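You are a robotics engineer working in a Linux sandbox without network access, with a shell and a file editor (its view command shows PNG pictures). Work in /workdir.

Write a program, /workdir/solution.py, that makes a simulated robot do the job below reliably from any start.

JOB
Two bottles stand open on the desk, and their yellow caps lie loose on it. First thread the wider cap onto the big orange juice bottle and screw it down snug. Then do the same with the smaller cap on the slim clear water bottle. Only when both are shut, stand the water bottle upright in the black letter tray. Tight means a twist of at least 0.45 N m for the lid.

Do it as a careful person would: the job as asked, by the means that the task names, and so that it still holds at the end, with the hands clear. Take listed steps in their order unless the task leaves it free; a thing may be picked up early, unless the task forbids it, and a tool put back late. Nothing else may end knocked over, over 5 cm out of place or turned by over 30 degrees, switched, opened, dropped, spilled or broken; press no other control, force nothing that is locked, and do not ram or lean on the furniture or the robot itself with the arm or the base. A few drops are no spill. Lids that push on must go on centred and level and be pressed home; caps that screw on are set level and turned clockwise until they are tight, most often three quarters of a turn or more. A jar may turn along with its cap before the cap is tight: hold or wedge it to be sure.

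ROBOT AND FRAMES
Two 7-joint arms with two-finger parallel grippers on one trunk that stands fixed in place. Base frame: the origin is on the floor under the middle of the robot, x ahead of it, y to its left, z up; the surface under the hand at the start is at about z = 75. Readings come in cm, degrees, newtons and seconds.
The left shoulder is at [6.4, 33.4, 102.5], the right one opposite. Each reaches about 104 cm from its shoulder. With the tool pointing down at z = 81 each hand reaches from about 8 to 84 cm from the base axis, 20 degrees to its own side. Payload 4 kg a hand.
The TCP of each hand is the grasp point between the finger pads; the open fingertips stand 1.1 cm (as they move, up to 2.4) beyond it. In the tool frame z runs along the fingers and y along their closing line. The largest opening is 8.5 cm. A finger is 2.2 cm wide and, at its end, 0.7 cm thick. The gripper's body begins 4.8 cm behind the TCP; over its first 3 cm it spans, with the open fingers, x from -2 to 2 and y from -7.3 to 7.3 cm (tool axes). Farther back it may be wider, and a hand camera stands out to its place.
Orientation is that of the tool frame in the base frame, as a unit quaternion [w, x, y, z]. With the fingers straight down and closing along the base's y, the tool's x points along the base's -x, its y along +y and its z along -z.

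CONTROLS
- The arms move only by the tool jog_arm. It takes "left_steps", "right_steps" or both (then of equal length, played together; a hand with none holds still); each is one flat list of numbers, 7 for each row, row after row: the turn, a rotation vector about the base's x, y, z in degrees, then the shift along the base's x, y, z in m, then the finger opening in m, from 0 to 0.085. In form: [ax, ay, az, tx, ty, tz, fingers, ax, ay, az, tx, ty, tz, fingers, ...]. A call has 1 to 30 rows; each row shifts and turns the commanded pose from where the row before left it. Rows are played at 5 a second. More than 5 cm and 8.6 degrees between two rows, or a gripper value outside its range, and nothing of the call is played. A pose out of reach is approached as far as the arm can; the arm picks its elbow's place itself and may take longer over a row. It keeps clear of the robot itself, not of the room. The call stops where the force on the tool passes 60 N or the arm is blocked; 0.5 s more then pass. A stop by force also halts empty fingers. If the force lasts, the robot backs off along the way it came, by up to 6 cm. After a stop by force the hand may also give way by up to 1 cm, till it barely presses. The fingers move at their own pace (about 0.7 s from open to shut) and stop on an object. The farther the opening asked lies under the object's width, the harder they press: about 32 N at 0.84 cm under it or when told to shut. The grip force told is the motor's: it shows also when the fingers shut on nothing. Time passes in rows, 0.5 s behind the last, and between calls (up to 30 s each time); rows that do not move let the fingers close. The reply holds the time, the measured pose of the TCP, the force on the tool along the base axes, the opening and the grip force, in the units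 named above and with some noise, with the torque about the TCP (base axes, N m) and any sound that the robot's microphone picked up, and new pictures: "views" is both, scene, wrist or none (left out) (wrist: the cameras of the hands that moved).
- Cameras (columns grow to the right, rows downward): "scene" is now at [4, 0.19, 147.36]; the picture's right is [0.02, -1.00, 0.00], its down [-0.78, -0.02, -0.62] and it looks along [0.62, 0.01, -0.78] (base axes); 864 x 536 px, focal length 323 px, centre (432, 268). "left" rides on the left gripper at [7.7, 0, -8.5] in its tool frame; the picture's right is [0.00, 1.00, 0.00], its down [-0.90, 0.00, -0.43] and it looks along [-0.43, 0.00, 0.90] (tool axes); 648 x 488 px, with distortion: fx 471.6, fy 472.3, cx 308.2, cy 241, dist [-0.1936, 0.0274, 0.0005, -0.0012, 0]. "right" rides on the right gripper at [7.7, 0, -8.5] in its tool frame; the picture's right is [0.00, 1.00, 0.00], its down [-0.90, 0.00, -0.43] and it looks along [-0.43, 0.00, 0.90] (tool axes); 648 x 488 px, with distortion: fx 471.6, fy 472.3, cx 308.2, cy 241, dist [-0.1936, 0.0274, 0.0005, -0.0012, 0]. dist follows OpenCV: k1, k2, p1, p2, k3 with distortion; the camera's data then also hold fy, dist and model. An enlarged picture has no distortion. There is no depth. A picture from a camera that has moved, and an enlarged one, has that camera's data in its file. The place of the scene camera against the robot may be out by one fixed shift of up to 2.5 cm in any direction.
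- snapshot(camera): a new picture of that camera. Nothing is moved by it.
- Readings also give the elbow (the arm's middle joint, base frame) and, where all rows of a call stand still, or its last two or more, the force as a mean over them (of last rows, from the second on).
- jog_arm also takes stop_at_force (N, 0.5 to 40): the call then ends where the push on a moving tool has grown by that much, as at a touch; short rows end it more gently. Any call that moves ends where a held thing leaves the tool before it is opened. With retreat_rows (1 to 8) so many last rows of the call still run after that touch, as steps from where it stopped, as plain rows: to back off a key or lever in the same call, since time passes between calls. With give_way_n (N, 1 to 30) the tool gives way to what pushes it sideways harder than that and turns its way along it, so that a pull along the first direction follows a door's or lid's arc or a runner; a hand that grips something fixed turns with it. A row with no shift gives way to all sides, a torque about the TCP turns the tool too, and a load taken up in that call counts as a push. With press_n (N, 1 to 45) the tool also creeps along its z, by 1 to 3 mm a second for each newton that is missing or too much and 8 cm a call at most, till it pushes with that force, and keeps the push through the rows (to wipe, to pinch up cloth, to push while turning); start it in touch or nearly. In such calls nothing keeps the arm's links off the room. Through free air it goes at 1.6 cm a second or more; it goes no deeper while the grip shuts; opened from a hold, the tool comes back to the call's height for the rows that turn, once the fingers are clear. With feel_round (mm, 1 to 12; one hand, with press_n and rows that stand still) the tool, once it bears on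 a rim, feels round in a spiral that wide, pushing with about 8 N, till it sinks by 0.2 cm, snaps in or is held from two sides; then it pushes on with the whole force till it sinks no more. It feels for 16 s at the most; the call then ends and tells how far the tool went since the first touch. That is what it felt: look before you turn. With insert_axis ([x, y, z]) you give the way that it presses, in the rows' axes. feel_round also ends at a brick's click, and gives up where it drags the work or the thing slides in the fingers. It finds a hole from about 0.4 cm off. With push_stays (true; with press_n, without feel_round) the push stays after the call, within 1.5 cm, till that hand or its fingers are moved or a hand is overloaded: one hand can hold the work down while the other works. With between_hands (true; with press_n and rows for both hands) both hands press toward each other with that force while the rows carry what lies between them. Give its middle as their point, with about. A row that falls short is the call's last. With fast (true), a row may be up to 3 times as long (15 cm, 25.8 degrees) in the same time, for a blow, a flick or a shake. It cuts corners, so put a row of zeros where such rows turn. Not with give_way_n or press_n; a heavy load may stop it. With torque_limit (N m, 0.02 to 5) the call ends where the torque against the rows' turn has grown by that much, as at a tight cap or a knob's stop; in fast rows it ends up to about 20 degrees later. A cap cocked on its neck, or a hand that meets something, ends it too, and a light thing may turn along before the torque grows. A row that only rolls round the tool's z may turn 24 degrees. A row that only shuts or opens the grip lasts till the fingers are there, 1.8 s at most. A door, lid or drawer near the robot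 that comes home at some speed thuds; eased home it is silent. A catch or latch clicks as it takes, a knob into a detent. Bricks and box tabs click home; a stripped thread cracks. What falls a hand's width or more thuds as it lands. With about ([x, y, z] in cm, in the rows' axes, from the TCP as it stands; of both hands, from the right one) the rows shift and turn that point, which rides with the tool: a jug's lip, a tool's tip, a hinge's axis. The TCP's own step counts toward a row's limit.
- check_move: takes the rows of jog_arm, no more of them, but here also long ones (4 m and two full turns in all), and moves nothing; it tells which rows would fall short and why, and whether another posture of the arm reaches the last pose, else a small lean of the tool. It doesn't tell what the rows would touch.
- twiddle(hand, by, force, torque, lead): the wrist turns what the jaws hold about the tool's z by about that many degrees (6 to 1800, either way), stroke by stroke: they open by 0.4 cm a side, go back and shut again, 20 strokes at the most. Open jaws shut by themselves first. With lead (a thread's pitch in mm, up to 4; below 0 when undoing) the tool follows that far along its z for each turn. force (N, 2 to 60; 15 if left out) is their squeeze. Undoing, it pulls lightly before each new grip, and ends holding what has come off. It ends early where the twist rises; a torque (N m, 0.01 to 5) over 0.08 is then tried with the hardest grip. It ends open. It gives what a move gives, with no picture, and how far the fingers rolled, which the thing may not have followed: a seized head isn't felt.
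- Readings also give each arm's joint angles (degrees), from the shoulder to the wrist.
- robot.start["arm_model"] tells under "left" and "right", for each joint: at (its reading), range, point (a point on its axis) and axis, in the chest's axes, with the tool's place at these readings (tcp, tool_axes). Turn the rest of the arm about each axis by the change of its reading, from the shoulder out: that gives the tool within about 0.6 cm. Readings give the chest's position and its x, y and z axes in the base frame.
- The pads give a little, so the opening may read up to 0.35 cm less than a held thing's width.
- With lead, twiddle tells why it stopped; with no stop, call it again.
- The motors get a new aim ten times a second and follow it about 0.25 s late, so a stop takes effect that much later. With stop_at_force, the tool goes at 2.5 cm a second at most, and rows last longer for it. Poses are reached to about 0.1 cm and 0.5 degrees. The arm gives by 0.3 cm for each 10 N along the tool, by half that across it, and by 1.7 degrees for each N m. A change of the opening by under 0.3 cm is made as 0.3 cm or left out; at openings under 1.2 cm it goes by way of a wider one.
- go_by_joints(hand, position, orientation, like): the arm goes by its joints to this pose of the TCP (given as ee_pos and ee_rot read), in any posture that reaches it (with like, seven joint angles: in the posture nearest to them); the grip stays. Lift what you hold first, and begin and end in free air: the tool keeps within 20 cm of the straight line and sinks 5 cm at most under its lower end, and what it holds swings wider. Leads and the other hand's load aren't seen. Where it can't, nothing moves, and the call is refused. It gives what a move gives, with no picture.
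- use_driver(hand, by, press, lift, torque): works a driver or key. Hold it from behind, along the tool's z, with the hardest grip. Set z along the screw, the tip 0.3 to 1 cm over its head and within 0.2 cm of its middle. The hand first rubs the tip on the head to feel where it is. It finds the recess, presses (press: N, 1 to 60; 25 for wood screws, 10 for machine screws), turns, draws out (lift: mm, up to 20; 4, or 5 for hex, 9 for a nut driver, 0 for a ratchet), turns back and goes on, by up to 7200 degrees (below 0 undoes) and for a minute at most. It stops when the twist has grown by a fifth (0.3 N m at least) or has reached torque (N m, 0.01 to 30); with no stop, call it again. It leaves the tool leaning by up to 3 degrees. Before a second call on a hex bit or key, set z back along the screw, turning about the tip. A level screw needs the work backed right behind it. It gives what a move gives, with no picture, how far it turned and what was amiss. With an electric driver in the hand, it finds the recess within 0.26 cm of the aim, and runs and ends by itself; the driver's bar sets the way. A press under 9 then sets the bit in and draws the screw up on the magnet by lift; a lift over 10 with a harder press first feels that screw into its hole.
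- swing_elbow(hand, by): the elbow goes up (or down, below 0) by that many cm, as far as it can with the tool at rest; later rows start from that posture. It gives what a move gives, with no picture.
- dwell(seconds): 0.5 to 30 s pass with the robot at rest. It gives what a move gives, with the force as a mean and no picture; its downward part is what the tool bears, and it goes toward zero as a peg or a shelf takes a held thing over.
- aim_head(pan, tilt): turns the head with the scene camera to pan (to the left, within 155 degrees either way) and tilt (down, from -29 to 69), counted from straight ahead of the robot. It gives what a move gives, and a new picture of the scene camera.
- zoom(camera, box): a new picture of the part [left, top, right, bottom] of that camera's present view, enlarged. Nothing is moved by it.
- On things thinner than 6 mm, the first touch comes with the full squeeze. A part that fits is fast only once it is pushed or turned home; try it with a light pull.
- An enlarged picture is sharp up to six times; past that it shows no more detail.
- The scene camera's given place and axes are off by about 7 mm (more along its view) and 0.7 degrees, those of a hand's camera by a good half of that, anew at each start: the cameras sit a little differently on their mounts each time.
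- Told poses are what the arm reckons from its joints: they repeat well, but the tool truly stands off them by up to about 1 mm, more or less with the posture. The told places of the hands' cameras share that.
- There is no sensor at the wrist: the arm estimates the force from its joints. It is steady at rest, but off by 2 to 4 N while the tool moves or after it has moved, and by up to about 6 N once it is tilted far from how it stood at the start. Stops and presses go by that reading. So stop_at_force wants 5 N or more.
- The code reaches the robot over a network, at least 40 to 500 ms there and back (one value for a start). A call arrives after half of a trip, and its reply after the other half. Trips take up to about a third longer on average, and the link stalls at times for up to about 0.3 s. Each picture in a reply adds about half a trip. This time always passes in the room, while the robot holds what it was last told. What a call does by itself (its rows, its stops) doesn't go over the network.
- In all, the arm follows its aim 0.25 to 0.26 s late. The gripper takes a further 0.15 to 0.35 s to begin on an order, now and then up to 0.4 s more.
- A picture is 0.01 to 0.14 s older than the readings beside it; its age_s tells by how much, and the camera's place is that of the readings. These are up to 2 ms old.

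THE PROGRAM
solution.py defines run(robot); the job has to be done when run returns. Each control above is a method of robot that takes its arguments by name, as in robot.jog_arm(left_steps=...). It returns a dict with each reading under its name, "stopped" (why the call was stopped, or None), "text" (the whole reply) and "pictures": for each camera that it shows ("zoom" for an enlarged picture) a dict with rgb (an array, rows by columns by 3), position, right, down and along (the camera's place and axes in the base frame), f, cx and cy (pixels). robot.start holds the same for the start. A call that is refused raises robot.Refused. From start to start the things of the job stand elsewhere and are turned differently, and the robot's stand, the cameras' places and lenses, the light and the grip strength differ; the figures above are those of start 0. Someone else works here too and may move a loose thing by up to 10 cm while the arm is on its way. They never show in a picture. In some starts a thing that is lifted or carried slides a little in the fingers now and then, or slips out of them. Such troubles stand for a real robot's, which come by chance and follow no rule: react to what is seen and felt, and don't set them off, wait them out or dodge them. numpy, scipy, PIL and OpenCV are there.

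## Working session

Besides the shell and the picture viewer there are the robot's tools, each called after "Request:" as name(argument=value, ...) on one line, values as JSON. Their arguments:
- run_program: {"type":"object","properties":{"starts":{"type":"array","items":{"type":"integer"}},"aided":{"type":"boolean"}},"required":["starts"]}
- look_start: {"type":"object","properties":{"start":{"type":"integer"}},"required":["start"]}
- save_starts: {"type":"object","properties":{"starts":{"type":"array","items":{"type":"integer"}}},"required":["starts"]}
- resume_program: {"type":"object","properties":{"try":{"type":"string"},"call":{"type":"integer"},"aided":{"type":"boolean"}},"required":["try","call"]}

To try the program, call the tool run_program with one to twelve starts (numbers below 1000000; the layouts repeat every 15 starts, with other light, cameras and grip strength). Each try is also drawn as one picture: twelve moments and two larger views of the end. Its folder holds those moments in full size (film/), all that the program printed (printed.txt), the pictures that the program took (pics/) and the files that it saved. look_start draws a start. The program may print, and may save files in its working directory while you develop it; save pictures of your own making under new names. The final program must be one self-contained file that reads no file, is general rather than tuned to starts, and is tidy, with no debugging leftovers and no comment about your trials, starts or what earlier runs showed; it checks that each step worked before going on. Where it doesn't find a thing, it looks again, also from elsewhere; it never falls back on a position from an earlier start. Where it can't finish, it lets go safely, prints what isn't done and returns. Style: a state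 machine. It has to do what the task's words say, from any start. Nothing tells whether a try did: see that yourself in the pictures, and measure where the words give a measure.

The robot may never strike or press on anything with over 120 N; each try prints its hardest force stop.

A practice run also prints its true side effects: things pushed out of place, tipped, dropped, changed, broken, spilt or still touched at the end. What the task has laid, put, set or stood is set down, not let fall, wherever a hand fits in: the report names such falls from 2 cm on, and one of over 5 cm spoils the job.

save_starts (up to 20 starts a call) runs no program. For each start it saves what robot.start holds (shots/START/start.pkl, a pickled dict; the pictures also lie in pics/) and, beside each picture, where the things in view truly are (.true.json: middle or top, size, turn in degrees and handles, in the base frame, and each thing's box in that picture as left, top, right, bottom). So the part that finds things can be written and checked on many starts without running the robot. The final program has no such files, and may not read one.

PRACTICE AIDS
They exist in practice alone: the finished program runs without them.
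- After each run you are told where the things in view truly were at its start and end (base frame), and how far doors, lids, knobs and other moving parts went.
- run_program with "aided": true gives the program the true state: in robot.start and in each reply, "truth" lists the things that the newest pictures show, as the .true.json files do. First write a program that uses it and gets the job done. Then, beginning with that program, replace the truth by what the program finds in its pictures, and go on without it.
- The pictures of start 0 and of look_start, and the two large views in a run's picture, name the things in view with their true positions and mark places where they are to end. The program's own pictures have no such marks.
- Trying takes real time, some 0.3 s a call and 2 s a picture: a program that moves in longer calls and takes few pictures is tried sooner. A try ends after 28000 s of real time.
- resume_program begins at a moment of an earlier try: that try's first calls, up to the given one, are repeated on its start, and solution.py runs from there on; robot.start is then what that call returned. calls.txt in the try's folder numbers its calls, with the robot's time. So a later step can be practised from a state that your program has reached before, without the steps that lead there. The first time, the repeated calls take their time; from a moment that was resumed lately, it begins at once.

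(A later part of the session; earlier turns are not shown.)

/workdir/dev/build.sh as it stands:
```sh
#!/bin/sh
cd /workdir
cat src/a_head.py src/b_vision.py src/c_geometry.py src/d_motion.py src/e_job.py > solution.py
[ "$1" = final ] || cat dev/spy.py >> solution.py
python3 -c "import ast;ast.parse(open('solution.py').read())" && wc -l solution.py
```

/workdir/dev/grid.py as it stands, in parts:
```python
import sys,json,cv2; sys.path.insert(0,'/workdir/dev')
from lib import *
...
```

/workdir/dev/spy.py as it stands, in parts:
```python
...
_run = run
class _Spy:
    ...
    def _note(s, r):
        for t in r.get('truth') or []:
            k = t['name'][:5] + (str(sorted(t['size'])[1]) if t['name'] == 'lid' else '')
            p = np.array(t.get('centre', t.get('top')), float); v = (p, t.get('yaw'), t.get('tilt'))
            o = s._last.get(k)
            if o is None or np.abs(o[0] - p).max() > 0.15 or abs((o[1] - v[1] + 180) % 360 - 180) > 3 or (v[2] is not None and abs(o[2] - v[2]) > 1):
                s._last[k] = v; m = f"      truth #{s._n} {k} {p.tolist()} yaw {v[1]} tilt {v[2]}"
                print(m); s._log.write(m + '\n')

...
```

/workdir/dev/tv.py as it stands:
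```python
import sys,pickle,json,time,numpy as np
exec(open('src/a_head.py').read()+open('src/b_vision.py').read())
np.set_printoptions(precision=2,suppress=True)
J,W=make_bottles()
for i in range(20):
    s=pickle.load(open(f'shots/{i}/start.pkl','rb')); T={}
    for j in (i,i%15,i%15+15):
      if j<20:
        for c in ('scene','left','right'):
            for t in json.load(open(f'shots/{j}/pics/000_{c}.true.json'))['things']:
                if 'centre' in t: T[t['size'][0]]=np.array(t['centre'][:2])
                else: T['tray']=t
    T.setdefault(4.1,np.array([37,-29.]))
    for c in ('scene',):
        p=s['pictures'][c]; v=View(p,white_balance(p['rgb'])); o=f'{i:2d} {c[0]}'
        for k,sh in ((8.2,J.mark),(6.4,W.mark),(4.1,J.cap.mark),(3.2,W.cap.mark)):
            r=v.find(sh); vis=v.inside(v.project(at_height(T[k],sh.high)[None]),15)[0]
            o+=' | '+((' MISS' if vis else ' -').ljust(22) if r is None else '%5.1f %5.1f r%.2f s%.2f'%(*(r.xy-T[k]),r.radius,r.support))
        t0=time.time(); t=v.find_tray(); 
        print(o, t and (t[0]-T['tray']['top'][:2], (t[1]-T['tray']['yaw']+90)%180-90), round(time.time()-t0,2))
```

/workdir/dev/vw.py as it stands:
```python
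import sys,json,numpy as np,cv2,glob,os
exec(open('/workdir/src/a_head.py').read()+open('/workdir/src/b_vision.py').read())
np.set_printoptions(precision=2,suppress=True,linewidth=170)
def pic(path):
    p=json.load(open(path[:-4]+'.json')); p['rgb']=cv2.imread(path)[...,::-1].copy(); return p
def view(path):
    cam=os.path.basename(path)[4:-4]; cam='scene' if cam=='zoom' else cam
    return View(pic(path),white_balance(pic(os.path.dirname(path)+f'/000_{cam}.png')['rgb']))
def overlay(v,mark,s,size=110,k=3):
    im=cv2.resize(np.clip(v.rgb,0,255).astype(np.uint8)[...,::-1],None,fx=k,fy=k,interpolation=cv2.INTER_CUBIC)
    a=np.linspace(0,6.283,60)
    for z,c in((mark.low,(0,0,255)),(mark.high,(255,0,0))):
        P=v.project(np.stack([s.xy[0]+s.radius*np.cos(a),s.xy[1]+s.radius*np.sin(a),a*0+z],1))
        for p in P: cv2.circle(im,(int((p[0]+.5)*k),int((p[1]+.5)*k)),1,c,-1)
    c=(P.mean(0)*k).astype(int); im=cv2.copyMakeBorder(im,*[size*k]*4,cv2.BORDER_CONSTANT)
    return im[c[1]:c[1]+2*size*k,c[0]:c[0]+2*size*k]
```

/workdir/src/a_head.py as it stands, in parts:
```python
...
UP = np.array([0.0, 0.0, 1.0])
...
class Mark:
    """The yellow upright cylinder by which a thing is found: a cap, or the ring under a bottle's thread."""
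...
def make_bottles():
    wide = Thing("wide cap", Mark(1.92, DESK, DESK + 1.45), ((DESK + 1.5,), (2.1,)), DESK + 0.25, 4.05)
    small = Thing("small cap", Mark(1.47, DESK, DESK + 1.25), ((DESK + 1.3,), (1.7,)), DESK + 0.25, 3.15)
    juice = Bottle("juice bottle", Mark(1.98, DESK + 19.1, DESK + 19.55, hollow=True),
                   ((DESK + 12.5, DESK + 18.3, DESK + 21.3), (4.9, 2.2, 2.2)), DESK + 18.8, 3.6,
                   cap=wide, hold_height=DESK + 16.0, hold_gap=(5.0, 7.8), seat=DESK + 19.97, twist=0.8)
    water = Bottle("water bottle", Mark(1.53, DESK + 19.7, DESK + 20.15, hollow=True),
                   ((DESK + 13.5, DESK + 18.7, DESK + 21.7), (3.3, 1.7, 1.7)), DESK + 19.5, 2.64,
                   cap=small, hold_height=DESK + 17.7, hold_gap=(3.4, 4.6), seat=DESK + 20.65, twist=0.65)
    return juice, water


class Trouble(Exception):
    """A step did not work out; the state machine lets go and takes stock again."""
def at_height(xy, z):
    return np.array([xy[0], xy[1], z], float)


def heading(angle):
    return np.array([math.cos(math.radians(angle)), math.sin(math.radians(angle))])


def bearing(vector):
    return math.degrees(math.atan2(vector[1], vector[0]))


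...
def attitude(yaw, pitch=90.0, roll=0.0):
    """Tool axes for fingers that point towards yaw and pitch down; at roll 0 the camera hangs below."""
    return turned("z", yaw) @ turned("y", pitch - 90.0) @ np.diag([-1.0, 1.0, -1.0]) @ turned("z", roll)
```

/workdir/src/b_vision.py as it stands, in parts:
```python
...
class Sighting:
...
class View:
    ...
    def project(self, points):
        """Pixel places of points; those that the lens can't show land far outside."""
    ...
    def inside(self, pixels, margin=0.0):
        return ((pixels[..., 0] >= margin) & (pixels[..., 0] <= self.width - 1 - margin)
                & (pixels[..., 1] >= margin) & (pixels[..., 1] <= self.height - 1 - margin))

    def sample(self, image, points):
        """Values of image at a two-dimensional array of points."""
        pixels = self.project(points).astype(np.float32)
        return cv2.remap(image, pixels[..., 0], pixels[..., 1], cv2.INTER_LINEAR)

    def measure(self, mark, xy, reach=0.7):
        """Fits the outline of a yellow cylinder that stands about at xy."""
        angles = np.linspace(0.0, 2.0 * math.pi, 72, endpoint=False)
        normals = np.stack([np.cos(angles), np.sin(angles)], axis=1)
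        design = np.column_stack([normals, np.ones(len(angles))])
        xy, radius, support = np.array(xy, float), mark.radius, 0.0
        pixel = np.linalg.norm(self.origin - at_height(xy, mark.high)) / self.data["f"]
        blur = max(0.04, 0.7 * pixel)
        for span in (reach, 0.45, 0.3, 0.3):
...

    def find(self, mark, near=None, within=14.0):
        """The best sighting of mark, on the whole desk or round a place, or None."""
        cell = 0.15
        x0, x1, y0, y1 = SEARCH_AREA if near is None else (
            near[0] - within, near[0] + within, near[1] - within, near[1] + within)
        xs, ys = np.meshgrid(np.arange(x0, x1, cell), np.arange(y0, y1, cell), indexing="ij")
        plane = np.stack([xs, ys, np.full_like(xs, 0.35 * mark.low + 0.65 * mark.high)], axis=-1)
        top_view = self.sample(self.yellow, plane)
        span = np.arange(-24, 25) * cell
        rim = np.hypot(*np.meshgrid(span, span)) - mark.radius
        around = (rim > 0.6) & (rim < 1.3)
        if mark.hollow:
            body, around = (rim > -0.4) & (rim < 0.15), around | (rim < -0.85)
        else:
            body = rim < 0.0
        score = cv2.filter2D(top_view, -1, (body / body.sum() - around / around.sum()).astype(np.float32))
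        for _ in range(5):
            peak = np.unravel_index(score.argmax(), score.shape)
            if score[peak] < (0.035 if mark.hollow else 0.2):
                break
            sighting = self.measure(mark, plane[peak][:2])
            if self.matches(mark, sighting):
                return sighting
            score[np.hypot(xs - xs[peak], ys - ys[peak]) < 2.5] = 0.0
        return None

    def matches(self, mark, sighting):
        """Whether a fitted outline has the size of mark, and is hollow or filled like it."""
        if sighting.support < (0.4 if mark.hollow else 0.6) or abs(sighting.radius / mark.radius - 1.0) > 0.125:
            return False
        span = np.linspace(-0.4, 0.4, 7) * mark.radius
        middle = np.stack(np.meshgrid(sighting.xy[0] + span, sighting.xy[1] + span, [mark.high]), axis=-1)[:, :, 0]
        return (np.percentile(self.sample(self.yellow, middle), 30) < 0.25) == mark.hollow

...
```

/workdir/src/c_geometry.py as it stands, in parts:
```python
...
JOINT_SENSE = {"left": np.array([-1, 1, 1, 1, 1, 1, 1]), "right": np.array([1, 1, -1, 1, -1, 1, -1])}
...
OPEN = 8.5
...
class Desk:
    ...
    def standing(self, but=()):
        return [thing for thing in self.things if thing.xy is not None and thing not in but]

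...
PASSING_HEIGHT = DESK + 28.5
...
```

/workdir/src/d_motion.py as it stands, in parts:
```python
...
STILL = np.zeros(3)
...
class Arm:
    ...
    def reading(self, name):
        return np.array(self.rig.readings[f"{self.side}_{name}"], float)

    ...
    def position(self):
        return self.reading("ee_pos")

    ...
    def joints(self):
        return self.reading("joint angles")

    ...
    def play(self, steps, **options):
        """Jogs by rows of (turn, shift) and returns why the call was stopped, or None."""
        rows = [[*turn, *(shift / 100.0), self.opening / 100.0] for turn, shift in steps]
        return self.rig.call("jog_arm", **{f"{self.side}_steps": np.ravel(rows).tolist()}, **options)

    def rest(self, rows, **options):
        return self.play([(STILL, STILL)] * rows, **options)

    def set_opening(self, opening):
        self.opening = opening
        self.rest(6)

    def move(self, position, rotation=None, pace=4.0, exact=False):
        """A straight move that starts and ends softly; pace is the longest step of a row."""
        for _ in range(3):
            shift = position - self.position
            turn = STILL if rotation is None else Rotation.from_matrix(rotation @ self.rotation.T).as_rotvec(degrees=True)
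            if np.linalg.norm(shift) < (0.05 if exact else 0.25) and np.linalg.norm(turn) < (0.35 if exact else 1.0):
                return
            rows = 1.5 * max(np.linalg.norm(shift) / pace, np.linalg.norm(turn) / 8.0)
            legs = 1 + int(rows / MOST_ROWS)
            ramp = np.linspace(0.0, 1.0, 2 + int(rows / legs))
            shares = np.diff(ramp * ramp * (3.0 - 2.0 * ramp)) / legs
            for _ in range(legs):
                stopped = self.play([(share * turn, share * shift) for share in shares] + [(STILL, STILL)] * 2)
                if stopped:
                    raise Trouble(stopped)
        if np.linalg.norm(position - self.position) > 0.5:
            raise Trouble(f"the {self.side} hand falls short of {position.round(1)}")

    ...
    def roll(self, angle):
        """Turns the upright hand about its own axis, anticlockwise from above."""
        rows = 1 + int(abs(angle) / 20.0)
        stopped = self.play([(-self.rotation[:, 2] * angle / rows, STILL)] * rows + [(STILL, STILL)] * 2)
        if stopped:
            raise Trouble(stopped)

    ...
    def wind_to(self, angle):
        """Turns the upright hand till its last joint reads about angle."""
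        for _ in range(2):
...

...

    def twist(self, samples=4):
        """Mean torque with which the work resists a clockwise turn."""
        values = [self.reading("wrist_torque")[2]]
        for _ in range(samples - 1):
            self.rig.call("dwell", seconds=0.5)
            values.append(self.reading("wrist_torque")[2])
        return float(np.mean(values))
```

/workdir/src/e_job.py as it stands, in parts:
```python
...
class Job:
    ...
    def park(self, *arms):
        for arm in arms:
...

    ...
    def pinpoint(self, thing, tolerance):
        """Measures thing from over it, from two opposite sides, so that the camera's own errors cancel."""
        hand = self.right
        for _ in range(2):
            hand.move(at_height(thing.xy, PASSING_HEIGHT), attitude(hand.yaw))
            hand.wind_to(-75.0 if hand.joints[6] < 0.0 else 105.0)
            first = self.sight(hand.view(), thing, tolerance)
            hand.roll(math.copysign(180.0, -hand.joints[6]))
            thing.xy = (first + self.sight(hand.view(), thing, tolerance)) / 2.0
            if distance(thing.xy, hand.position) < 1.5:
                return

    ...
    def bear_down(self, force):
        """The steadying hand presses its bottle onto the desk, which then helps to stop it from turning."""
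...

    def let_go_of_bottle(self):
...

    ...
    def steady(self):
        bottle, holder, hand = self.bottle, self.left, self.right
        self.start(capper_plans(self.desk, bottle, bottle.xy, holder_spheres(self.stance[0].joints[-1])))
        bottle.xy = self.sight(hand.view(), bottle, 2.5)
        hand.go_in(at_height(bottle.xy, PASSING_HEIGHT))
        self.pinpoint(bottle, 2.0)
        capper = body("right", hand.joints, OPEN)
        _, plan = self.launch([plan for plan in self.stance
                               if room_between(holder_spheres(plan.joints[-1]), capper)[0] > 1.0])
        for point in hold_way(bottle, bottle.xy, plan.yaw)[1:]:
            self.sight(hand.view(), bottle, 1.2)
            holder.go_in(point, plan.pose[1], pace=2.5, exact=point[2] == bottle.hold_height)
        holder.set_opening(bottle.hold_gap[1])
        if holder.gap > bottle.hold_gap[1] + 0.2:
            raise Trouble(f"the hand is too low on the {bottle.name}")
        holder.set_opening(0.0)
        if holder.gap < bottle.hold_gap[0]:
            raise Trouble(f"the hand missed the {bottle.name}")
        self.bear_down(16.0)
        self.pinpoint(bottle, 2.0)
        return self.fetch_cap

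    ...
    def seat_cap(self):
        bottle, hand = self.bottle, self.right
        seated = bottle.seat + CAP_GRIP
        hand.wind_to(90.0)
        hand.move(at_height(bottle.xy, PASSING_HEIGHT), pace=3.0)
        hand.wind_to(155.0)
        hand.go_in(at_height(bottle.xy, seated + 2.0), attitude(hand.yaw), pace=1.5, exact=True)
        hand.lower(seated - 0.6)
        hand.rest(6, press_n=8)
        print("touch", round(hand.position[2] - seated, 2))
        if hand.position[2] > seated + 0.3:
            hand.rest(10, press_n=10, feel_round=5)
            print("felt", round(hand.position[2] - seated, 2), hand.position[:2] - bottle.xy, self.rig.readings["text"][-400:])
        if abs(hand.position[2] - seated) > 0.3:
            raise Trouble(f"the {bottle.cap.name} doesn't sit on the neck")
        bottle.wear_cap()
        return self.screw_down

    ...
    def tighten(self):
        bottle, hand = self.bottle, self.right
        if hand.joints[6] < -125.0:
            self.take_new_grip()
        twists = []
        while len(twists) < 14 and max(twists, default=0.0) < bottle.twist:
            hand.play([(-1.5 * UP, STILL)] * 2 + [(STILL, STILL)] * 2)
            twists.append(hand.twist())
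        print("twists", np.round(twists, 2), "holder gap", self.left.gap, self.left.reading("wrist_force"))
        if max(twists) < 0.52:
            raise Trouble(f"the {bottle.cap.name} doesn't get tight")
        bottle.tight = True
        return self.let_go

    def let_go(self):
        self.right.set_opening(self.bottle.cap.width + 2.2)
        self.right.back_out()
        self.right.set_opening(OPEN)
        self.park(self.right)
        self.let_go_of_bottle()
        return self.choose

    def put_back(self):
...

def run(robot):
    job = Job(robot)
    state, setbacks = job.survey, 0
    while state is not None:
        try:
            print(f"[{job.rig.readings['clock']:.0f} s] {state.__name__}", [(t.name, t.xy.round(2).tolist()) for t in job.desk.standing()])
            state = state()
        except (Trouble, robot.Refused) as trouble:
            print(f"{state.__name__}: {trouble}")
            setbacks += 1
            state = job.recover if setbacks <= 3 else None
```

View /workdir/pics/o.png

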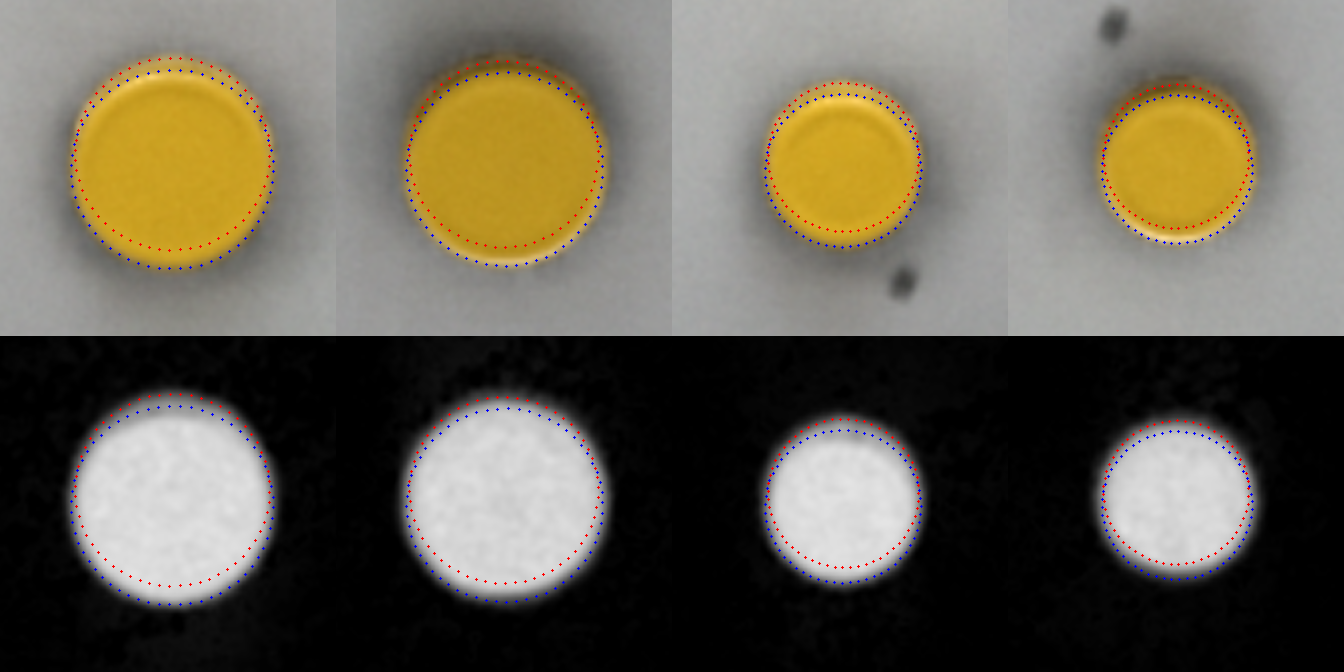

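```bash
cd /workdir && python3 - <<'E'
s=open('src/b_vision.py').read()
a=s.index('    def measure('); b=s.index('    def find(self')
s=s[:a]+'''    def measure(self, mark, xy):
        """Fits the outline of a yellow cylinder that stands about at xy.

        A ring's far side shows only through the glass, which bends it, so that side is left out.
        """
        facing = math.radians(bearing(self.origin[:2] - xy))
        angles = facing + np.radians(np.linspace(-102.0, 102.0, 48) if mark.hollow else np.arange(-180.0, 180.0, 5.0))
        normals = np.stack([np.cos(angles), np.sin(angles)], axis=1)
        design = np.column_stack([normals, np.ones(len(angles))])
        xy, radius, support = np.array(xy, float), mark.radius, 0.0
        pixel = np.linalg.norm(self.origin - at_height(xy, mark.high)) / self.data["f"]
        blur = max(0.04, 0.7 * pixel)
        for span in (0.7, 0.45, 0.3, 0.3):
            offsets = np.arange(-span - 0.2, span + 0.2, 0.02)
            near_side = ((self.origin[:2] - xy - radius * normals) * normals).sum(axis=1) > 0
            points = np.empty((len(angles), len(offsets), 3))
            points[..., :2] = xy + normals[:, None] * (radius + offsets)[None, :, None]
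            points[..., 2] = np.where(near_side, mark.low, mark.high)[:, None]
            rays = cv2.GaussianBlur(self.sample(self.yellow, points), (0, 0), blur / 0.02, sigmaY=0.7)
            fall = -np.gradient(rays, axis=1) * (np.abs(offsets) <= span)
            edge = offsets[fall.argmax(axis=1)]
            drop = fall.max(axis=1) * 2.5 * blur / 0.02
            seen = (drop > 0.05) & self.inside(self.project(points[:, -1]))
            if seen.sum() < 14:
                return Sighting(xy, radius, 0.0)
            weight = strength = seen * np.minimum(drop, 0.25)
            for scale in (0.3, 0.15, 0.08, 0.05, 0.05):
                normal_matrix = design.T @ (design * weight[:, None]) + np.diag([1e-3, 1e-3, 0.02])
                step = np.linalg.solve(normal_matrix, design.T @ (weight * edge))
                misfit = edge - design @ step
                weight = strength / (1.0 + (misfit / max(scale, 0.5 * pixel)) ** 2) ** 2
            xy, radius = xy + step[:2], radius + step[2]
            support = float(np.mean(seen & (np.abs(misfit) < max(0.1, pixel))))
        if mark.hollow:
            xy = xy + (radius - mark.radius) * heading(math.degrees(facing))
        return Sighting(xy, radius, support)

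'''+s[b:]
open('src/b_vision.py','w').write(s)
E
python3 - <<'E'
import sys; sys.path.insert(0,'/workdir/dev')
from vw import *
J,W=make_bottles(); ims=[]
for n,t,xy in ((15,J,(66.1,-33)),(23,J,(66.1,-33)),(26,J,(66.1,-33)),(29,J,(66.1,-33)),(32,J,(66.1,-33)),(37,J,(66.1,-33)),(48,J,(66.1,-33)),(51,J,(66.1,-33)),(20,W,(48.2,10.4)),(130,W,(48.2,10.4)),(133,W,(48.2,10.4)),(136,W,(48.2,10.4)),(153,W,(48.2,10.4)),(155,W,(48.2,10.4))):
    v=view(f'/workdir/runs/016_start0/pics/{n:03d}_right.png'); s=v.find(t.mark,near=np.array(xy))
    print(n,t.name,v.origin-at_height(xy,0),s.xy-xy,round(s.radius,2),round(s.support,2))
    if n in(26,29,48,51,133,136): ims.append(overlay(v,t.mark,s,75))
for n in range(5,11):
    v=view(f'/workdir/runs/016_start0/pics/{n:03d}_zoom.png'); print(n,v.data['f'],[(s.xy,round(s.radius,2),round(s.support,2)) if s else None for s in [v.find(t.mark) for t in (J,W,J.cap,W.cap)]])
E
python3 dev/tv.py | cut -c1-110 | head -20; sed -i "s/for c in ('scene',):/for c in ('left','right'):/; s/t0=time.time(); t=v.find_tray(); /t=None;t0=0/" dev/tv.py; python3 dev/tv.py | cut -c1-110 | grep -E "r[12]|MISS"
```

```text
15 juice bottle [-10.68  -7.04 119.52] [-0.49 -0.15] 2.01 1.0
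23 juice bottle [ -3.66  -8.09 119.5 ] [-0.4  -0.31] 2.0 1.0
26 juice bottle [  1.42  -7.87 111.93] [-0.24 -0.47] 1.95 1.0
29 juice bottle [ -2.29   7.04 111.95] [0.14 0.18] 1.96 1.0
32 juice bottle [ -2.28   7.04 111.96] [0.15 0.17] 1.96 1.0
37 juice bottle [ -2.28   7.04 111.96] [0.15 0.17] 1.96 1.0
48 juice bottle [ -4.06   6.22 111.98] [ 0.02 -0.14] 1.97 1.0
51 juice bottle [  3.76  -6.91 112.06] [-0.15 -0.83] 1.96 1.0
20 water bottle [ -2.48 -12.44 119.49] [-0.35 -0.49] 1.6 0.94
130 water bottle [  2.7   -8.37 119.56] [-0.16 -0.53] 1.6 1.0
133 water bottle [  6.38  -4.47 111.99] [ 0.01 -0.48] 1.54 1.0
136 water bottle [ -6.97   3.29 111.87] [-0.14  0.19] 1.54 1.0
153 water bottle [ -7.47   1.6  112.  ] [-0.27  0.08] 1.55 1.0
155 water bottle [  7.38  -2.14 111.91] [ 0.02 -0.53] 1.55 1.0
5 929.6 [None, None, (array([ 42.99, -35.24]), np.float64(1.92), 0.94), (array([ 41.07, -10.95]), np.float64(1.49), 1.0)]
6 929.6 [None, (array([49.67,  9.68]), np.float64(1.65), 1.0), (array([ 43.02, -35.23]), np.float64(1.92), 0.92), (array([ 41.09, -10.96]), np.float64(1.48), 0.92)]
7 929.6 [None, (array([49.66,  9.69]), np.float64(1.64), 1.0), None, None]
8 1209.9 [(array([ 67.77, -34.74]), np.float64(2.05), 1.0), None, None, None]
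9 1212.6 [None, (array([49.69,  9.7 ]), np.float64(1.62), 0.94), None, None]
10 1209.9 [None, (array([49.67,  9.68]), np.float64(1.62), 1.0), None, None]
 0 s |  MISS                  |  MISS                  |   1.2  -1.3 r1.75 s1.00 |   1.2  -0.9 r1.36 s1.00 (ar
 1 s |  24.2  26.5 r1.99 s0.81 |  MISS                  |  MISS                  |   1.1   0.2 r1.39 s1.00 (ar
 2 s |  -1.6  -0.5 r2.18 s0.94 |  -1.7  -0.3 r1.69 s0.75 |  -1.6  -0.8 r1.89 s1.00 |  -1.8  -0.6 r1.44 s1.00 (
 3 s |  MISS                  |  MISS                  |   0.9   0.9 r1.80 s1.00 |   0.6   1.1 r1.38 s1.00 (ar
 4 s |  MISS                  |  20.9 -64.3 r1.57 s0.52 |  -0.1   0.1 r1.73 s1.00 |  -0.2   0.2 r1.33 s1.00 (a
 5 s |   1.8   0.8 r2.04 s0.69 |  MISS                  |   1.9   0.9 r1.83 s0.99 |   1.8   1.0 r1.41 s1.00 (a
 6 s |   1.4  -1.5 r2.18 s0.98 |  MISS                  |   1.0  -1.5 r1.95 s1.00 |   0.8  -0.9 r1.48 s1.00 (a
 7 s |  -1.3   0.8 r2.18 s0.96 |  -1.6   0.7 r1.69 s0.83 |  -1.0   1.7 r1.80 s1.00 |  -0.8   1.2 r1.40 s1.00 (
 8 s |  MISS                  |   1.6   1.3 r1.67 s0.94 |   1.7   1.1 r1.89 s1.00 |   1.7   1.3 r1.45 s1.00 (a
 9 s |   2.1  -0.1 r2.13 s0.79 |  MISS                  |   1.7  -0.1 r1.86 s1.00 |   1.6   0.2 r1.40 s1.00 (a
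10 s |   0.6   0.1 r2.16 s0.62 |  MISS                  |   0.6   0.0 r1.85 s1.00 |   0.6   0.3 r1.43 s1.00 (a
11 s |  MISS                  |  MISS                  |   1.3   0.9 r1.82 s1.00 |   1.3   1.0 r1.36 s1.00 (ar
12 s |   1.7  -0.8 r2.17 s0.96 |  MISS                  |   1.5  -0.7 r1.85 s1.00 |   1.3  -0.4 r1.43 s1.00 (a
13 s |  MISS                  |  MISS                  |  -0.6  -2.1 r1.85 s1.00 |  -0.6  -1.7 r1.43 s1.00 (ar
14 s |  MISS                  |  MISS                  |  -0.0   0.3 r1.84 s1.00 |  -0.1   0.1 r1.41 s1.00 (ar
15 s | -15.0  43.3 r1.77 s0.71 |  MISS                  |   1.4  -1.7 r1.85 s1.00 |   1.5  -0.9 r1.40 s1.00 (a
16 s |  24.0  25.9 r1.94 s0.79 |  MISS                  |  MISS                  |   0.7  -1.0 r1.44 s1.00 (ar
17 s |  MISS                  |   2.4  -1.4 r1.62 s0.92 |   1.5  -2.4 r1.91 s1.00 |   1.4  -1.5 r1.45 s1.00 (a
18 s |   1.3  -1.6 r2.21 s0.81 |  MISS                  |   0.7  -1.2 r1.89 s1.00 |   0.5  -0.7 r1.43 s1.00 (a
19 s |   0.7   0.6 r2.14 s0.85 |  MISS                  |   0.5   0.6 r1.85 s1.00 |   0.3   0.7 r1.41 s1.00 (a
 0 l |  -                     |   0.4  -0.4 r1.60 s1.00 |  -                     |   0.5  -0.6 r1.44 s1.00 Non
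 0 r |  -0.8  -0.0 r2.01 s1.00 |  -                     |  -0.1   0.0 r1.93 s1.00 |  -0.0  -0.5 r1.46 s1.00 No
 1 l |  -                     |  -0.5   0.1 r1.59 s1.00 |  -                     |  -0.1   0.3 r1.42 s0.85 Non
 1 r |  -                     |  -                     |   0.8   0.6 r1.90 s0.94 |   0.9   0.7 r1.50 s1.00 Non
 2 l |  -                     |  -0.0  -0.2 r1.49 s0.75 |  -                     |  -0.1  -0.2 r1.49 s0.83 Non
 2 r |  -0.1  -0.4 r2.11 s1.00 |  MISS                  |  -0.4  -0.7 r1.95 s0.97 |  -0.4  -0.5 r1.51 s1.00 No
 3 l |  -                     |  -                     |  -                     |  -0.3  -0.1 r1.44 s0.88 None
 3 r |  MISS                  |  -                     |   0.1  -0.1 r1.90 s0.93 |   0.1  -0.2 r1.49 s1.00 Non
 4 l |  -                     |  -                     |  -                     |   0.1  -0.5 r1.41 s0.82 None
 4 r |  -0.1  -0.4 r2.05 s1.00 |  -                     |  -0.0  -0.6 r1.91 s0.93 |  -                     Non
 5 l |  -                     |   0.4   0.2 r1.68 s0.42 |  -                     |  -0.2   0.1 r1.44 s0.94 Non
 5 r |   0.2   0.1 r2.02 s0.98 |  -                     |   0.3   0.3 r1.87 s0.94 |   0.3  -0.0 r1.47 s0.94 No
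 6 l |  -                     |  -0.1  -0.1 r1.59 s0.96 |  -                     |  -0.1  -0.2 r1.41 s0.82 Non
 6 r |  -0.2   0.0 r2.06 s1.00 |  -                     |  -0.2   0.0 r1.98 s1.00 |  -0.2   0.0 r1.52 s1.00 No
 7 l |  -0.2   1.1 r2.08 s0.98 |  -0.1   1.2 r1.57 s0.90 |  -                     |  -0.2   1.2 r1.41 s0.86 No
 7 r |  -0.2  -0.0 r2.08 s1.00 |  MISS                  |  -0.3   0.0 r1.88 s0.78 |  -0.2   0.1 r1.50 s1.00 No
 8 l |  -                     |  -0.3  -0.0 r1.61 s1.00 |  -                     |  -0.4   0.2 r1.43 s0.99 Non
 8 r |  -1.1   0.2 r1.97 s0.83 |  -                     |  -0.2   0.2 r1.84 s0.93 |  -0.1  -0.3 r1.42 s1.00 No
 9 l |  -                     |  -0.1  -0.0 r1.58 s0.94 |  -                     |  -0.2   0.1 r1.43 s0.96 Non
 9 r |   0.5   0.2 r1.96 s0.75 |  -                     |   0.2   0.0 r1.92 s0.96 |   0.0  -0.1 r1.48 s1.00 No
10 l |  -                     |  -                     |  -                     |  -0.7  -0.3 r1.46 s0.96 None
10 r |  -0.6   0.3 r2.04 s1.00 |  -0.4   0.4 r1.60 s1.00 |  -0.9   0.8 r1.91 s0.94 |  -0.6   0.6 r1.51 s0.92 N
11 l |  -                     |  -0.1   0.1 r1.61 s1.00 |  -                     |  -                     None
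11 r |   0.4   0.1 r2.09 s1.00 |   0.4   0.2 r1.62 s1.00 |   0.4   0.1 r1.93 s1.00 |   0.4   0.1 r1.50 s0.96 N
12 l |  -                     |  -0.5   0.1 r1.64 s1.00 |  -                     |  -                     None
12 r |  -0.6  -0.1 r2.05 s1.00 |  -0.6  -0.4 r1.53 s0.92 |  -0.6   0.0 r1.95 s1.00 |  -0.5  -0.1 r1.49 s1.00 N
13 l |  -                     |  -0.2   0.2 r1.52 s0.90 |  -                     |  -0.0   0.3 r1.43 s0.88 Non
13 r |  -                     |  -0.0   0.1 r1.38 s0.58 |  -0.5  -0.2 r1.91 s1.00 |  -0.5   0.0 r1.48 s1.00 No
14 l |  -                     |  -0.3  -0.6 r1.62 s0.92 |  -                     |  -0.4  -0.5 r1.40 s0.81 Non
14 r |   0.3  -0.2 r2.10 s0.81 |  MISS                  |   0.1  -0.3 r1.89 s0.79 |  -0.1  -0.2 r1.49 s1.00 No
15 l |  -                     |  -0.2  -0.1 r1.59 s1.00 |  -                     |   0.1   0.2 r1.38 s0.96 Non
15 r |  -                     |  -                     |  -0.5  -0.6 r1.87 s1.00 |  -                     None
16 l |  -                     |   0.4  -0.0 r1.57 s1.00 |  -                     |   0.6   0.1 r1.39 s0.78 Non
16 r |  -                     |  -                     |  -0.3  -0.5 r1.91 s1.00 |  -0.2  -0.7 r1.47 s1.00 Non
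17 l |  -                     |  -0.2   0.6 r1.53 s0.85 |  -                     |  -0.1   0.5 r1.38 s0.92 Non
17 r |   0.0  -0.1 r2.04 s1.00 |  -                     |  -0.1   0.0 r1.93 s0.99 |  -0.0   0.1 r1.46 s1.00 No
18 l |  -                     |  -                     |   0.4  -0.3 r1.88 s1.00 |   0.4  -0.1 r1.45 s1.00 Non
18 r |  MISS                  |  -                     |  -0.5  -0.1 r1.90 s0.97 |  -0.4  -0.5 r1.45 s1.00 Non
19 r |  -0.1   0.2 r2.04 s1.00 |  -                     |   0.2  -0.0 r1.88 s1.00 |   0.4  -0.3 r1.45 s1.00 No
```

```bash
cd /workdir && python3 - <<'E'
def sub(f,*pairs):
    s=open(f).read()
    for a,b in pairs:
        assert s.count(a)==1,(f,a,s.count(a)); s=s.replace(a,b)
    open(f,'w').write(s)
open('dev/sub.py','w').write('''def sub(f,*pairs):
    s=open('/workdir/'+f).read()
    for a,b in pairs:
        assert s.count(a)==1,(f,a,s.count(a)); s=s.replace(a,b)
    open('/workdir/'+f,'w').write(s)
def between(f,a,b,new):
    s=open('/workdir/'+f).read(); i=s.index(a); j=s.index(b,i) if b else len(s)
    open('/workdir/'+f,'w').write(s[:i]+new+s[j:])
''')
import sys; sys.path.insert(0,'dev')
from sub import *
sub('src/a_head.py',('Mark(1.98,','Mark(2.02,'),('Mark(1.53,','Mark(1.57,'),('twist=0.8','twist=0.72'))
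sub('src/b_vision.py',('sighting.support < (0.4 if mark.hollow else 0.6)','sighting.support < 0.6'))
sub('src/d_motion.py',('self.rest(6)','self.rest(3)'),('for _ in range(3):\n            shift','for _ in range(2):\n            shift'),
 ('(0.05 if exact else 0.25) and np.linalg.norm(turn) < (0.35 if exact else 1.0)','(0.08 if exact else 0.3) and np.linalg.norm(turn) < (0.5 if exact else 1.0)'),
 ("""        for _ in range(2):
            if abs(angle - self.joints[6]) > 12.0:
                self.roll(-JOINT_SENSE[self.side][6] * (angle - self.joints[6]))
""","""        if abs(angle - self.joints[6]) > 15.0:
            self.roll(-JOINT_SENSE[self.side][6] * (angle - self.joints[6]))
"""))
between('src/d_motion.py','\n    def twist(',None,'\n\n')
between('src/e_job.py','        twists = []','        bottle.tight = True','''        twists = [0.0, 0.0]
        while len(twists) < 15 and sorted(twists)[-2] < bottle.twist:
            hand.play([(-1.0 * UP, STILL)] * 3)
            twists.append(hand.reading("wrist_torque")[2])
        print("twists", np.round(twists[2:], 2), "holder gap", self.left.gap, self.left.reading("wrist_force"))
        if sorted(twists)[-2] < 0.52:
            raise Trouble(f"the {bottle.cap.name} doesn't get tight")
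''')
sub('src/e_job.py',("""        self.right.set_opening(OPEN)
        self.park(self.right)
        self.let_go_of_bottle()
        return self.choose
""","""        self.let_go_of_bottle()
        return self.choose
"""),("""            hand.move(at_height(thing.xy, PASSING_HEIGHT), attitude(hand.yaw))
            hand.wind_to(-75.0 if hand.joints[6] < 0.0 else 105.0)
""","""            if np.linalg.norm(hand.position - at_height(thing.xy, PASSING_HEIGHT)) > 1.0:
                hand.move(at_height(thing.xy, PASSING_HEIGHT), attitude(hand.yaw))
            if abs(hand.joints[6]) < 30.0:
                hand.wind_to(math.copysign(70.0, hand.joints[6]))
"""),("        hand.wind_to(90.0)\n        hand.move(at_height(bottle.xy, PASSING_HEIGHT), pace=3.0)\n        hand.wind_to(155.0)","        hand.move(at_height(bottle.xy, PASSING_HEIGHT), pace=3.0)\n        hand.wind_to(130.0)"),
("self.bear_down(16.0)","self.bear_down(14.0 if bottle is self.juice else 20.0)"),
(""", self.rig.readings["text"][-400:])""",")"),
("""        print("touch", round(hand.position[2] - seated, 2))""","""        print("touch", round(hand.position[2] - seated, 2), self.left.position)"""),
("""        self.pinpoint(bottle, 2.0)
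        return self.fetch_cap""","""        self.pinpoint(bottle, 2.0)
        print("holder", holder.position, holder.gap)
        return self.fetch_cap"""))
sub('dev/spy.py',("k = t['name'][:5] + (","if t['name'][:5] == 'lette' and 'top' not in t: continue\n            k = t['name'][:5] + ("),
("print(m); s._log.write","s._log.write"),
("""                ex = [""","""                for h in ('left', 'right'):
                    if h not in hs: m += f" ({h[0]} {r[h + '_ee_pos']} {r[h + '_finger_gap']} Fz={r[h + '_wrist_force'][2]} Tz={r[h + '_wrist_torque'][2]})"
                ex = ["""),
("def run(robot):\n    _run(_Spy(robot))","def run(robot):\n    import builtins\n    spy = _Spy(robot)\n    globals()['print'] = lambda *a: (builtins.print(*a), builtins.print('>>>', *a, file=spy._log))\n    _run(spy)"))
sub('src/e_job.py',(""", [(t.name, t.xy.round(2).tolist()) for t in job.desk.standing()])""",""", *[t.xy.round(2) for t in job.desk.standing()])"""))
E
dev/build.sh
```

```text
1104 solution.py
```

Request:
run_program(starts=[13,11,10,7], aided=true)

```text
start 13: the program ran to its end; ended at 153 s after 87 calls; force stops 0; side effects: none; picture: runs/017_start13/film.png
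truly, at the start (base frame, cm): orange juice bottle middle [78.2, -6.3, 85.4], turned 135.0 degrees; water bottle middle [67.1, 14.3, 85.6], turned 12.0 degrees; letter tray top [37.3, 27.3, 75.4], turned -7.0 degrees; letter tray middle [37.3, 27.3, 78.2], turned -7.0 degrees; lid middle [37.0, -29.0, 75.7], turned 90.0 degrees; lid middle [35.0, -5.0, 75.6], turned 90.0 degrees
truly, at the end (base frame, cm): orange juice bottle middle [78.2, -6.3, 85.4], turned 135.0 degrees; water bottle middle [67.1, 14.3, 85.6], turned 12.0 degrees; letter tray top [37.3, 27.3, 75.4], turned -7.0 degrees
[0 s] survey
[29 s] choose [77.93 -6.31] [66.93 14.27] [ 36.74 -28.92] [34.63 -5.06]
[29 s] bring_near [77.93 -6.31] [66.93 14.27] [ 36.74 -28.92] [34.63 -5.06]
bring_near: the juice bottle isn't to be seen
[43 s] recover [77.93 -6.31] [66.93 14.27] [ 36.74 -28.92] [34.63 -5.06]
[46 s] survey [77.93 -6.31] [66.93 14.27] [ 36.74 -28.92] [34.63 -5.06]
[68 s] choose [77.96 -6.32] [66.94 14.25] [ 36.73 -28.9 ] [34.65 -5.06]
[68 s] bring_near [77.96 -6.32] [66.94 14.25] [ 36.73 -28.9 ] [34.65 -5.06]
bring_near: the juice bottle isn't to be seen
[79 s] recover [77.96 -6.32] [66.94 14.25] [ 36.73 -28.9 ] [34.65 -5.06]
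[82 s] survey [77.96 -6.32] [66.94 14.25] [ 36.73 -28.9 ] [34.65 -5.06]
[105 s] choose [77.92 -6.32] [66.95 14.24] [ 36.69 -28.92] [34.66 -5.08]
[105 s] bring_near [77.92 -6.32] [66.95 14.24] [ 36.69 -28.92] [34.66 -5.08]
bring_near: the juice bottle isn't to be seen
[116 s] recover [77.92 -6.32] [66.95 14.24] [ 36.69 -28.92] [34.66 -5.08]
[118 s] survey [77.92 -6.32] [66.95 14.24] [ 36.69 -28.92] [34.66 -5.08]
[141 s] choose [77.95 -6.3 ] [66.99 14.24] [ 36.73 -28.91] [34.67 -5.05]
[141 s] bring_near [77.95 -6.3 ] [66.99 14.24] [ 36.73 -28.91] [34.67 -5.05]
bring_near: the juice bottle isn't to be seen

start 11: the program crashed; ended at 446 s after 194 calls; force stops 0; side effects: water is still touched; picture: runs/017_start11/film.png
truly, at the start (base frame, cm): orange juice bottle middle [46.0, -35.1, 85.4], turned 122.0 degrees; water bottle middle [47.6, -2.7, 85.6], turned -16.0 degrees; letter tray top [48.4, 38.0, 75.4], turned 87.0 degrees; lid middle [37.0, -34.0, 75.7], turned 90.0 degrees; lid middle [35.0, -10.0, 75.6], turned 90.0 degrees
truly, at the end (base frame, cm): orange juice bottle middle [46.1, -34.9, 85.4], turned 107.0 degrees; water bottle middle [47.8, -2.7, 85.7], turned -32.0 degrees; letter tray top [48.4, 38.0, 75.4], turned 87.0 degrees; lid middle [47.8, -2.8, 96.0], turned -112.0 degrees; lid middle [46.1, -34.9, 95.4], turned -33.0 degrees; letter tray middle [48.4, 38.0, 78.2], turned 87.0 degrees
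-9.84]
[72 s] steady [ 46.45 -35.07] [48.05 -2.48] [ 54. -18.] [35.41 -9.84]
holder [ 46.16 -35.35  91.65] 5.76
[130 s] fetch_cap [ 46.26 -35.26] [48.05 -2.48] [ 54. -18.] [35.41 -9.84]
[161 s] seat_cap [ 46.26 -35.26] [48.05 -2.48] [ 54.39 -18.23] [35.41 -9.84]
touch 0.84 [ 46.15 -35.3   91.63]
felt 0.0 [-0.22229393  0.34142258]
[178 s] screw_down [ 46.26 -35.26] [48.05 -2.48] [35.41 -9.84]
turned 256 z -0.3 stopped in row 6 (right hand): the torque grew by the amount asked; the commande
[187 s] tighten [ 46.26 -35.26] [48.05 -2.48] [35.41 -9.84]
twists [0.28 0.28 0.28 0.45 0.36 0.59 0.7  0.52 0.66 0.77 0.72] holder gap 5.5 [ 4.1  0.9 17.9]
[212 s] let_go [ 46.26 -35.26] [48.05 -2.48] [35.41 -9.84]
[230 s] choose [ 46.26 -35.26] [48.05 -2.48] [35.41 -9.84]
[230 s] steady [ 46.26 -35.26] [48.05 -2.48] [35.41 -9.84]
holder [47.68 -2.75 92.71] 4.0
[289 s] fetch_cap [ 46.26 -35.26] [47.79 -2.86] [35.41 -9.84]
[317 s] seat_cap [ 46.26 -35.26] [47.79 -2.86] [ 35.17 -10.  ]
touch 0.7 [47.69 -2.75 92.71]
felt 0.02 [-0.1771199  0.0535354]
[333 s] screw_down [ 46.26 -35.26] [47.79 -2.86]
turned 262 z -0.28 stopped in row 6 (right hand): the torque grew by the amount asked; the commande
[343 s] tighten [ 46.26 -35.26] [47.79 -2.86]
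twists [0.16 0.3  0.3  0.34 0.34 0.38 0.36 0.3  0.34 0.38 0.61 0.48 0.37] holder gap 4.0 [ 1.9 -1.2 19.8]
tighten: the small cap doesn't get tight
[362 s] recover [ 46.26 -35.26] [47.79 -2.86]
[386 s] survey [ 46.26 -35.26] [47.79 -2.86]
[405 s] choose [ 46.15 -34.71] [47.73 -2.49]
[405 s] steady [ 46.15 -34.71] [47.73 -2.49]
holder [47.81 -2.73 92.73] 4.03
[443 s] fetch_cap [ 46.15 -34.71] [47.93 -2.75]
Traceback (most recent call last):
  File "solution.py", line 1104, in run
    _run(spy)
    ~~~~^^^^^
  File "solution.py", line 1053, in run
    state = state()
  File "solution.py", line 953, in fetch_cap
    self.pinpoint(cap, 14.0)
    ~~~~~~~~~~~~~^^^^^^^^^^^
  File "solution.py", line 796, in pinpoint
    if np.linalg.norm(hand.position - at_height(thing.xy, PASSING_HEIGHT)) > 1.0:
                                      ~~~~~~~~~^^^^^^^^^^^^^^^^^^^^^^^^^^
  File "solution.py", line 79, in at_height
    return np.array([xy[0], xy[1], z], float)
                     ~~^^^
TypeError: 'NoneType' object is not subscriptable

start 10: the program ran to its end; ended at 214 s after 115 calls; force stops 0; side effects: none; picture: runs/017_start10/film.png
truly, at the start (base frame, cm): orange juice bottle middle [42.8, -6.7, 85.4], turned 164.0 degrees; water bottle middle [30.4, 7.7, 85.6], turned -71.0 degrees; letter tray top [38.2, 39.5, 75.4], turned 55.0 degrees; lid middle [35.0, -5.0, 75.6], turned 90.0 degrees; lid middle [37.0, -29.0, 75.7], turned 90.0 degrees; letter tray middle [38.2, 39.5, 78.2], turned 55.0 degrees
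truly, at the end (base frame, cm): orange juice bottle middle [42.6, -6.7, 85.4], turned 162.0 degrees; water bottle middle [30.4, 7.7, 85.6], turned -71.0 degrees; letter tray top [38.2, 39.5, 75.4], turned 55.0 degrees
[0 s] survey
[21 s] choose [42.25 -6.29] [29.73  7.94] [ 36.65 -28.16] [34.35 -4.36]
[21 s] steady [42.25 -6.29] [29.73  7.94] [ 36.65 -28.16] [34.35 -4.36]
holder [42.7  -6.67 91.04] 6.19
[67 s] fetch_cap [42.46 -6.66] [29.73  7.94] [ 36.65 -28.16] [34.35 -4.36]
[94 s] seat_cap [42.46 -6.66] [29.73  7.94] [ 36.95 -28.84] [34.35 -4.36]
touch -0.06 [42.74 -6.69 91.  ]
[104 s] screw_down [42.46 -6.66] [29.73  7.94] [34.35 -4.36]
turned 249 z -0.35 stopped in row 4 (right hand): the torque grew by the amount asked; the commande
[113 s] tighten [42.46 -6.66] [29.73  7.94] [34.35 -4.36]
twists [0.3  0.49 0.52 0.6  0.76 0.77] holder gap 6.19 [ 4.4  1.5 13.8]
[120 s] let_go [42.46 -6.66] [29.73  7.94] [34.35 -4.36]
let_go: the right hand falls short of [ 42.2  -6.3 111.1]
[128 s] recover [42.46 -6.66] [29.73  7.94] [34.35 -4.36]
[151 s] survey [42.46 -6.66] [29.73  7.94] [34.35 -4.36]
[171 s] choose [41.98 -7.08] [29.96  7.36] [34.39 -5.16]
[171 s] lay_out_cap [41.98 -7.08] [29.96  7.36] [34.39 -5.16]
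lay_out_cap: no clear way for the arm
[179 s] recover [41.98 -7.08] [29.96  7.36] [34.39 -5.16]
[181 s] survey [41.98 -7.08] [29.96  7.36] [34.39 -5.16]
[190 s] choose [41.96 -7.09] [29.92  7.33] [34.38 -5.17]
[190 s] lay_out_cap [41.96 -7.09] [29.92  7.33] [34.38 -5.17]
lay_out_cap: no clear way for the arm
[196 s] recover [41.96 -7.09] [29.92  7.33] [34.38 -5.17]
[199 s] survey [41.96 -7.09] [29.92  7.33] [34.38 -5.17]
[208 s] choose [41.97 -7.09] [30.03  7.3 ] [34.39 -5.17]
[208 s] lay_out_cap [41.97 -7.09] [30.03  7.3 ] [34.39 -5.17]
lay_out_cap: no clear way for the arm

start 7: the program ran to its end; ended at 446 s after 183 calls; force stops 0; side effects: none; picture: runs/017_start7/film.png
truly, at the start (base frame, cm): orange juice bottle middle [49.5, 1.5, 85.4], turned -151.0 degrees; water bottle middle [60.6, 4.3, 85.6], turned -81.0 degrees; letter tray top [56.3, 35.5, 75.4], turned 157.0 degrees; lid middle [35.0, -5.0, 75.6], turned 90.0 degrees
truly, at the end (base frame, cm): orange juice bottle middle [49.5, 1.5, 85.4], turned -151.0 degrees; water bottle middle [59.5, -12.5, 85.6], turned -81.0 degrees; letter tray top [56.3, 35.5, 75.4], turned 157.0 degrees; lid middle [59.5, -12.5, 96.3], turned 167.0 degrees
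[0 s] survey
[30 s] choose [49.47  1.71] [60.66  4.51] [ 36.83 -28.76] [34.8  -4.92]
[30 s] steady [49.47  1.71] [60.66  4.51] [ 36.83 -28.76] [34.8  -4.92]
holder [49.58  1.59 91.09] 6.39
[84 s] fetch_cap [49.59  1.5 ] [60.66  4.51] [ 36.83 -28.76] [34.8  -4.92]
[116 s] seat_cap [49.59  1.5 ] [60.66  4.51] [ 37.1  -28.98] [34.8  -4.92]
touch -0.05 [49.6   1.53 91.1 ]
[130 s] screw_down [49.59  1.5 ] [60.66  4.51] [34.8  -4.92]
turned 256 z -0.32 stopped in row 6 (right hand): the torque grew by the amount asked; the commande
[139 s] tighten [49.59  1.5 ] [60.66  4.51] [34.8  -4.92]
twists [0.47 0.84 0.88] holder gap 6.36 [-4.8  2.  12.4]
[143 s] let_go [49.59  1.5 ] [60.66  4.51] [34.8  -4.92]
let_go: the right hand falls short of [ 49.6   1.5 103.4]
[151 s] recover [49.59  1.5 ] [60.66  4.51] [34.8  -4.92]
recover: the right hand falls short of [ 49.5   1.7 111. ]
[155 s] recover [49.59  1.5 ] [60.66  4.51] [34.8  -4.92]
[172 s] survey [49.59  1.5 ] [60.66  4.51] [34.8  -4.92]
[198 s] choose [49.32  1.29] [60.49  4.26] [34.95 -5.23]
[198 s] bring_near [49.32  1.29] [60.49  4.26] [34.95 -5.23]
[238 s] choose [49.32  1.29] [ 60. -12.] [34.95 -5.23]
[238 s] steady [49.32  1.29] [ 60. -12.] [34.95 -5.23]
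holder [ 59.45 -12.4   92.73] 3.96
[285 s] fetch_cap [49.32  1.29] [ 59.46 -12.46] [34.95 -5.23]
[317 s] seat_cap [49.32  1.29] [ 59.46 -12.46] [35.1  -5.01]
touch 0.36 [ 59.49 -12.45  92.75]
felt -0.3 [ 0.02963774 -0.07591874]
seat_cap: the small cap doesn't sit on the neck
[337 s] recover [49.32  1.29] [ 59.46 -12.46] [35.1  -5.01]
[361 s] survey [49.32  1.29] [ 59.46 -12.46] [35.1  -5.01]
survey: the water bottle isn't on the desk
```

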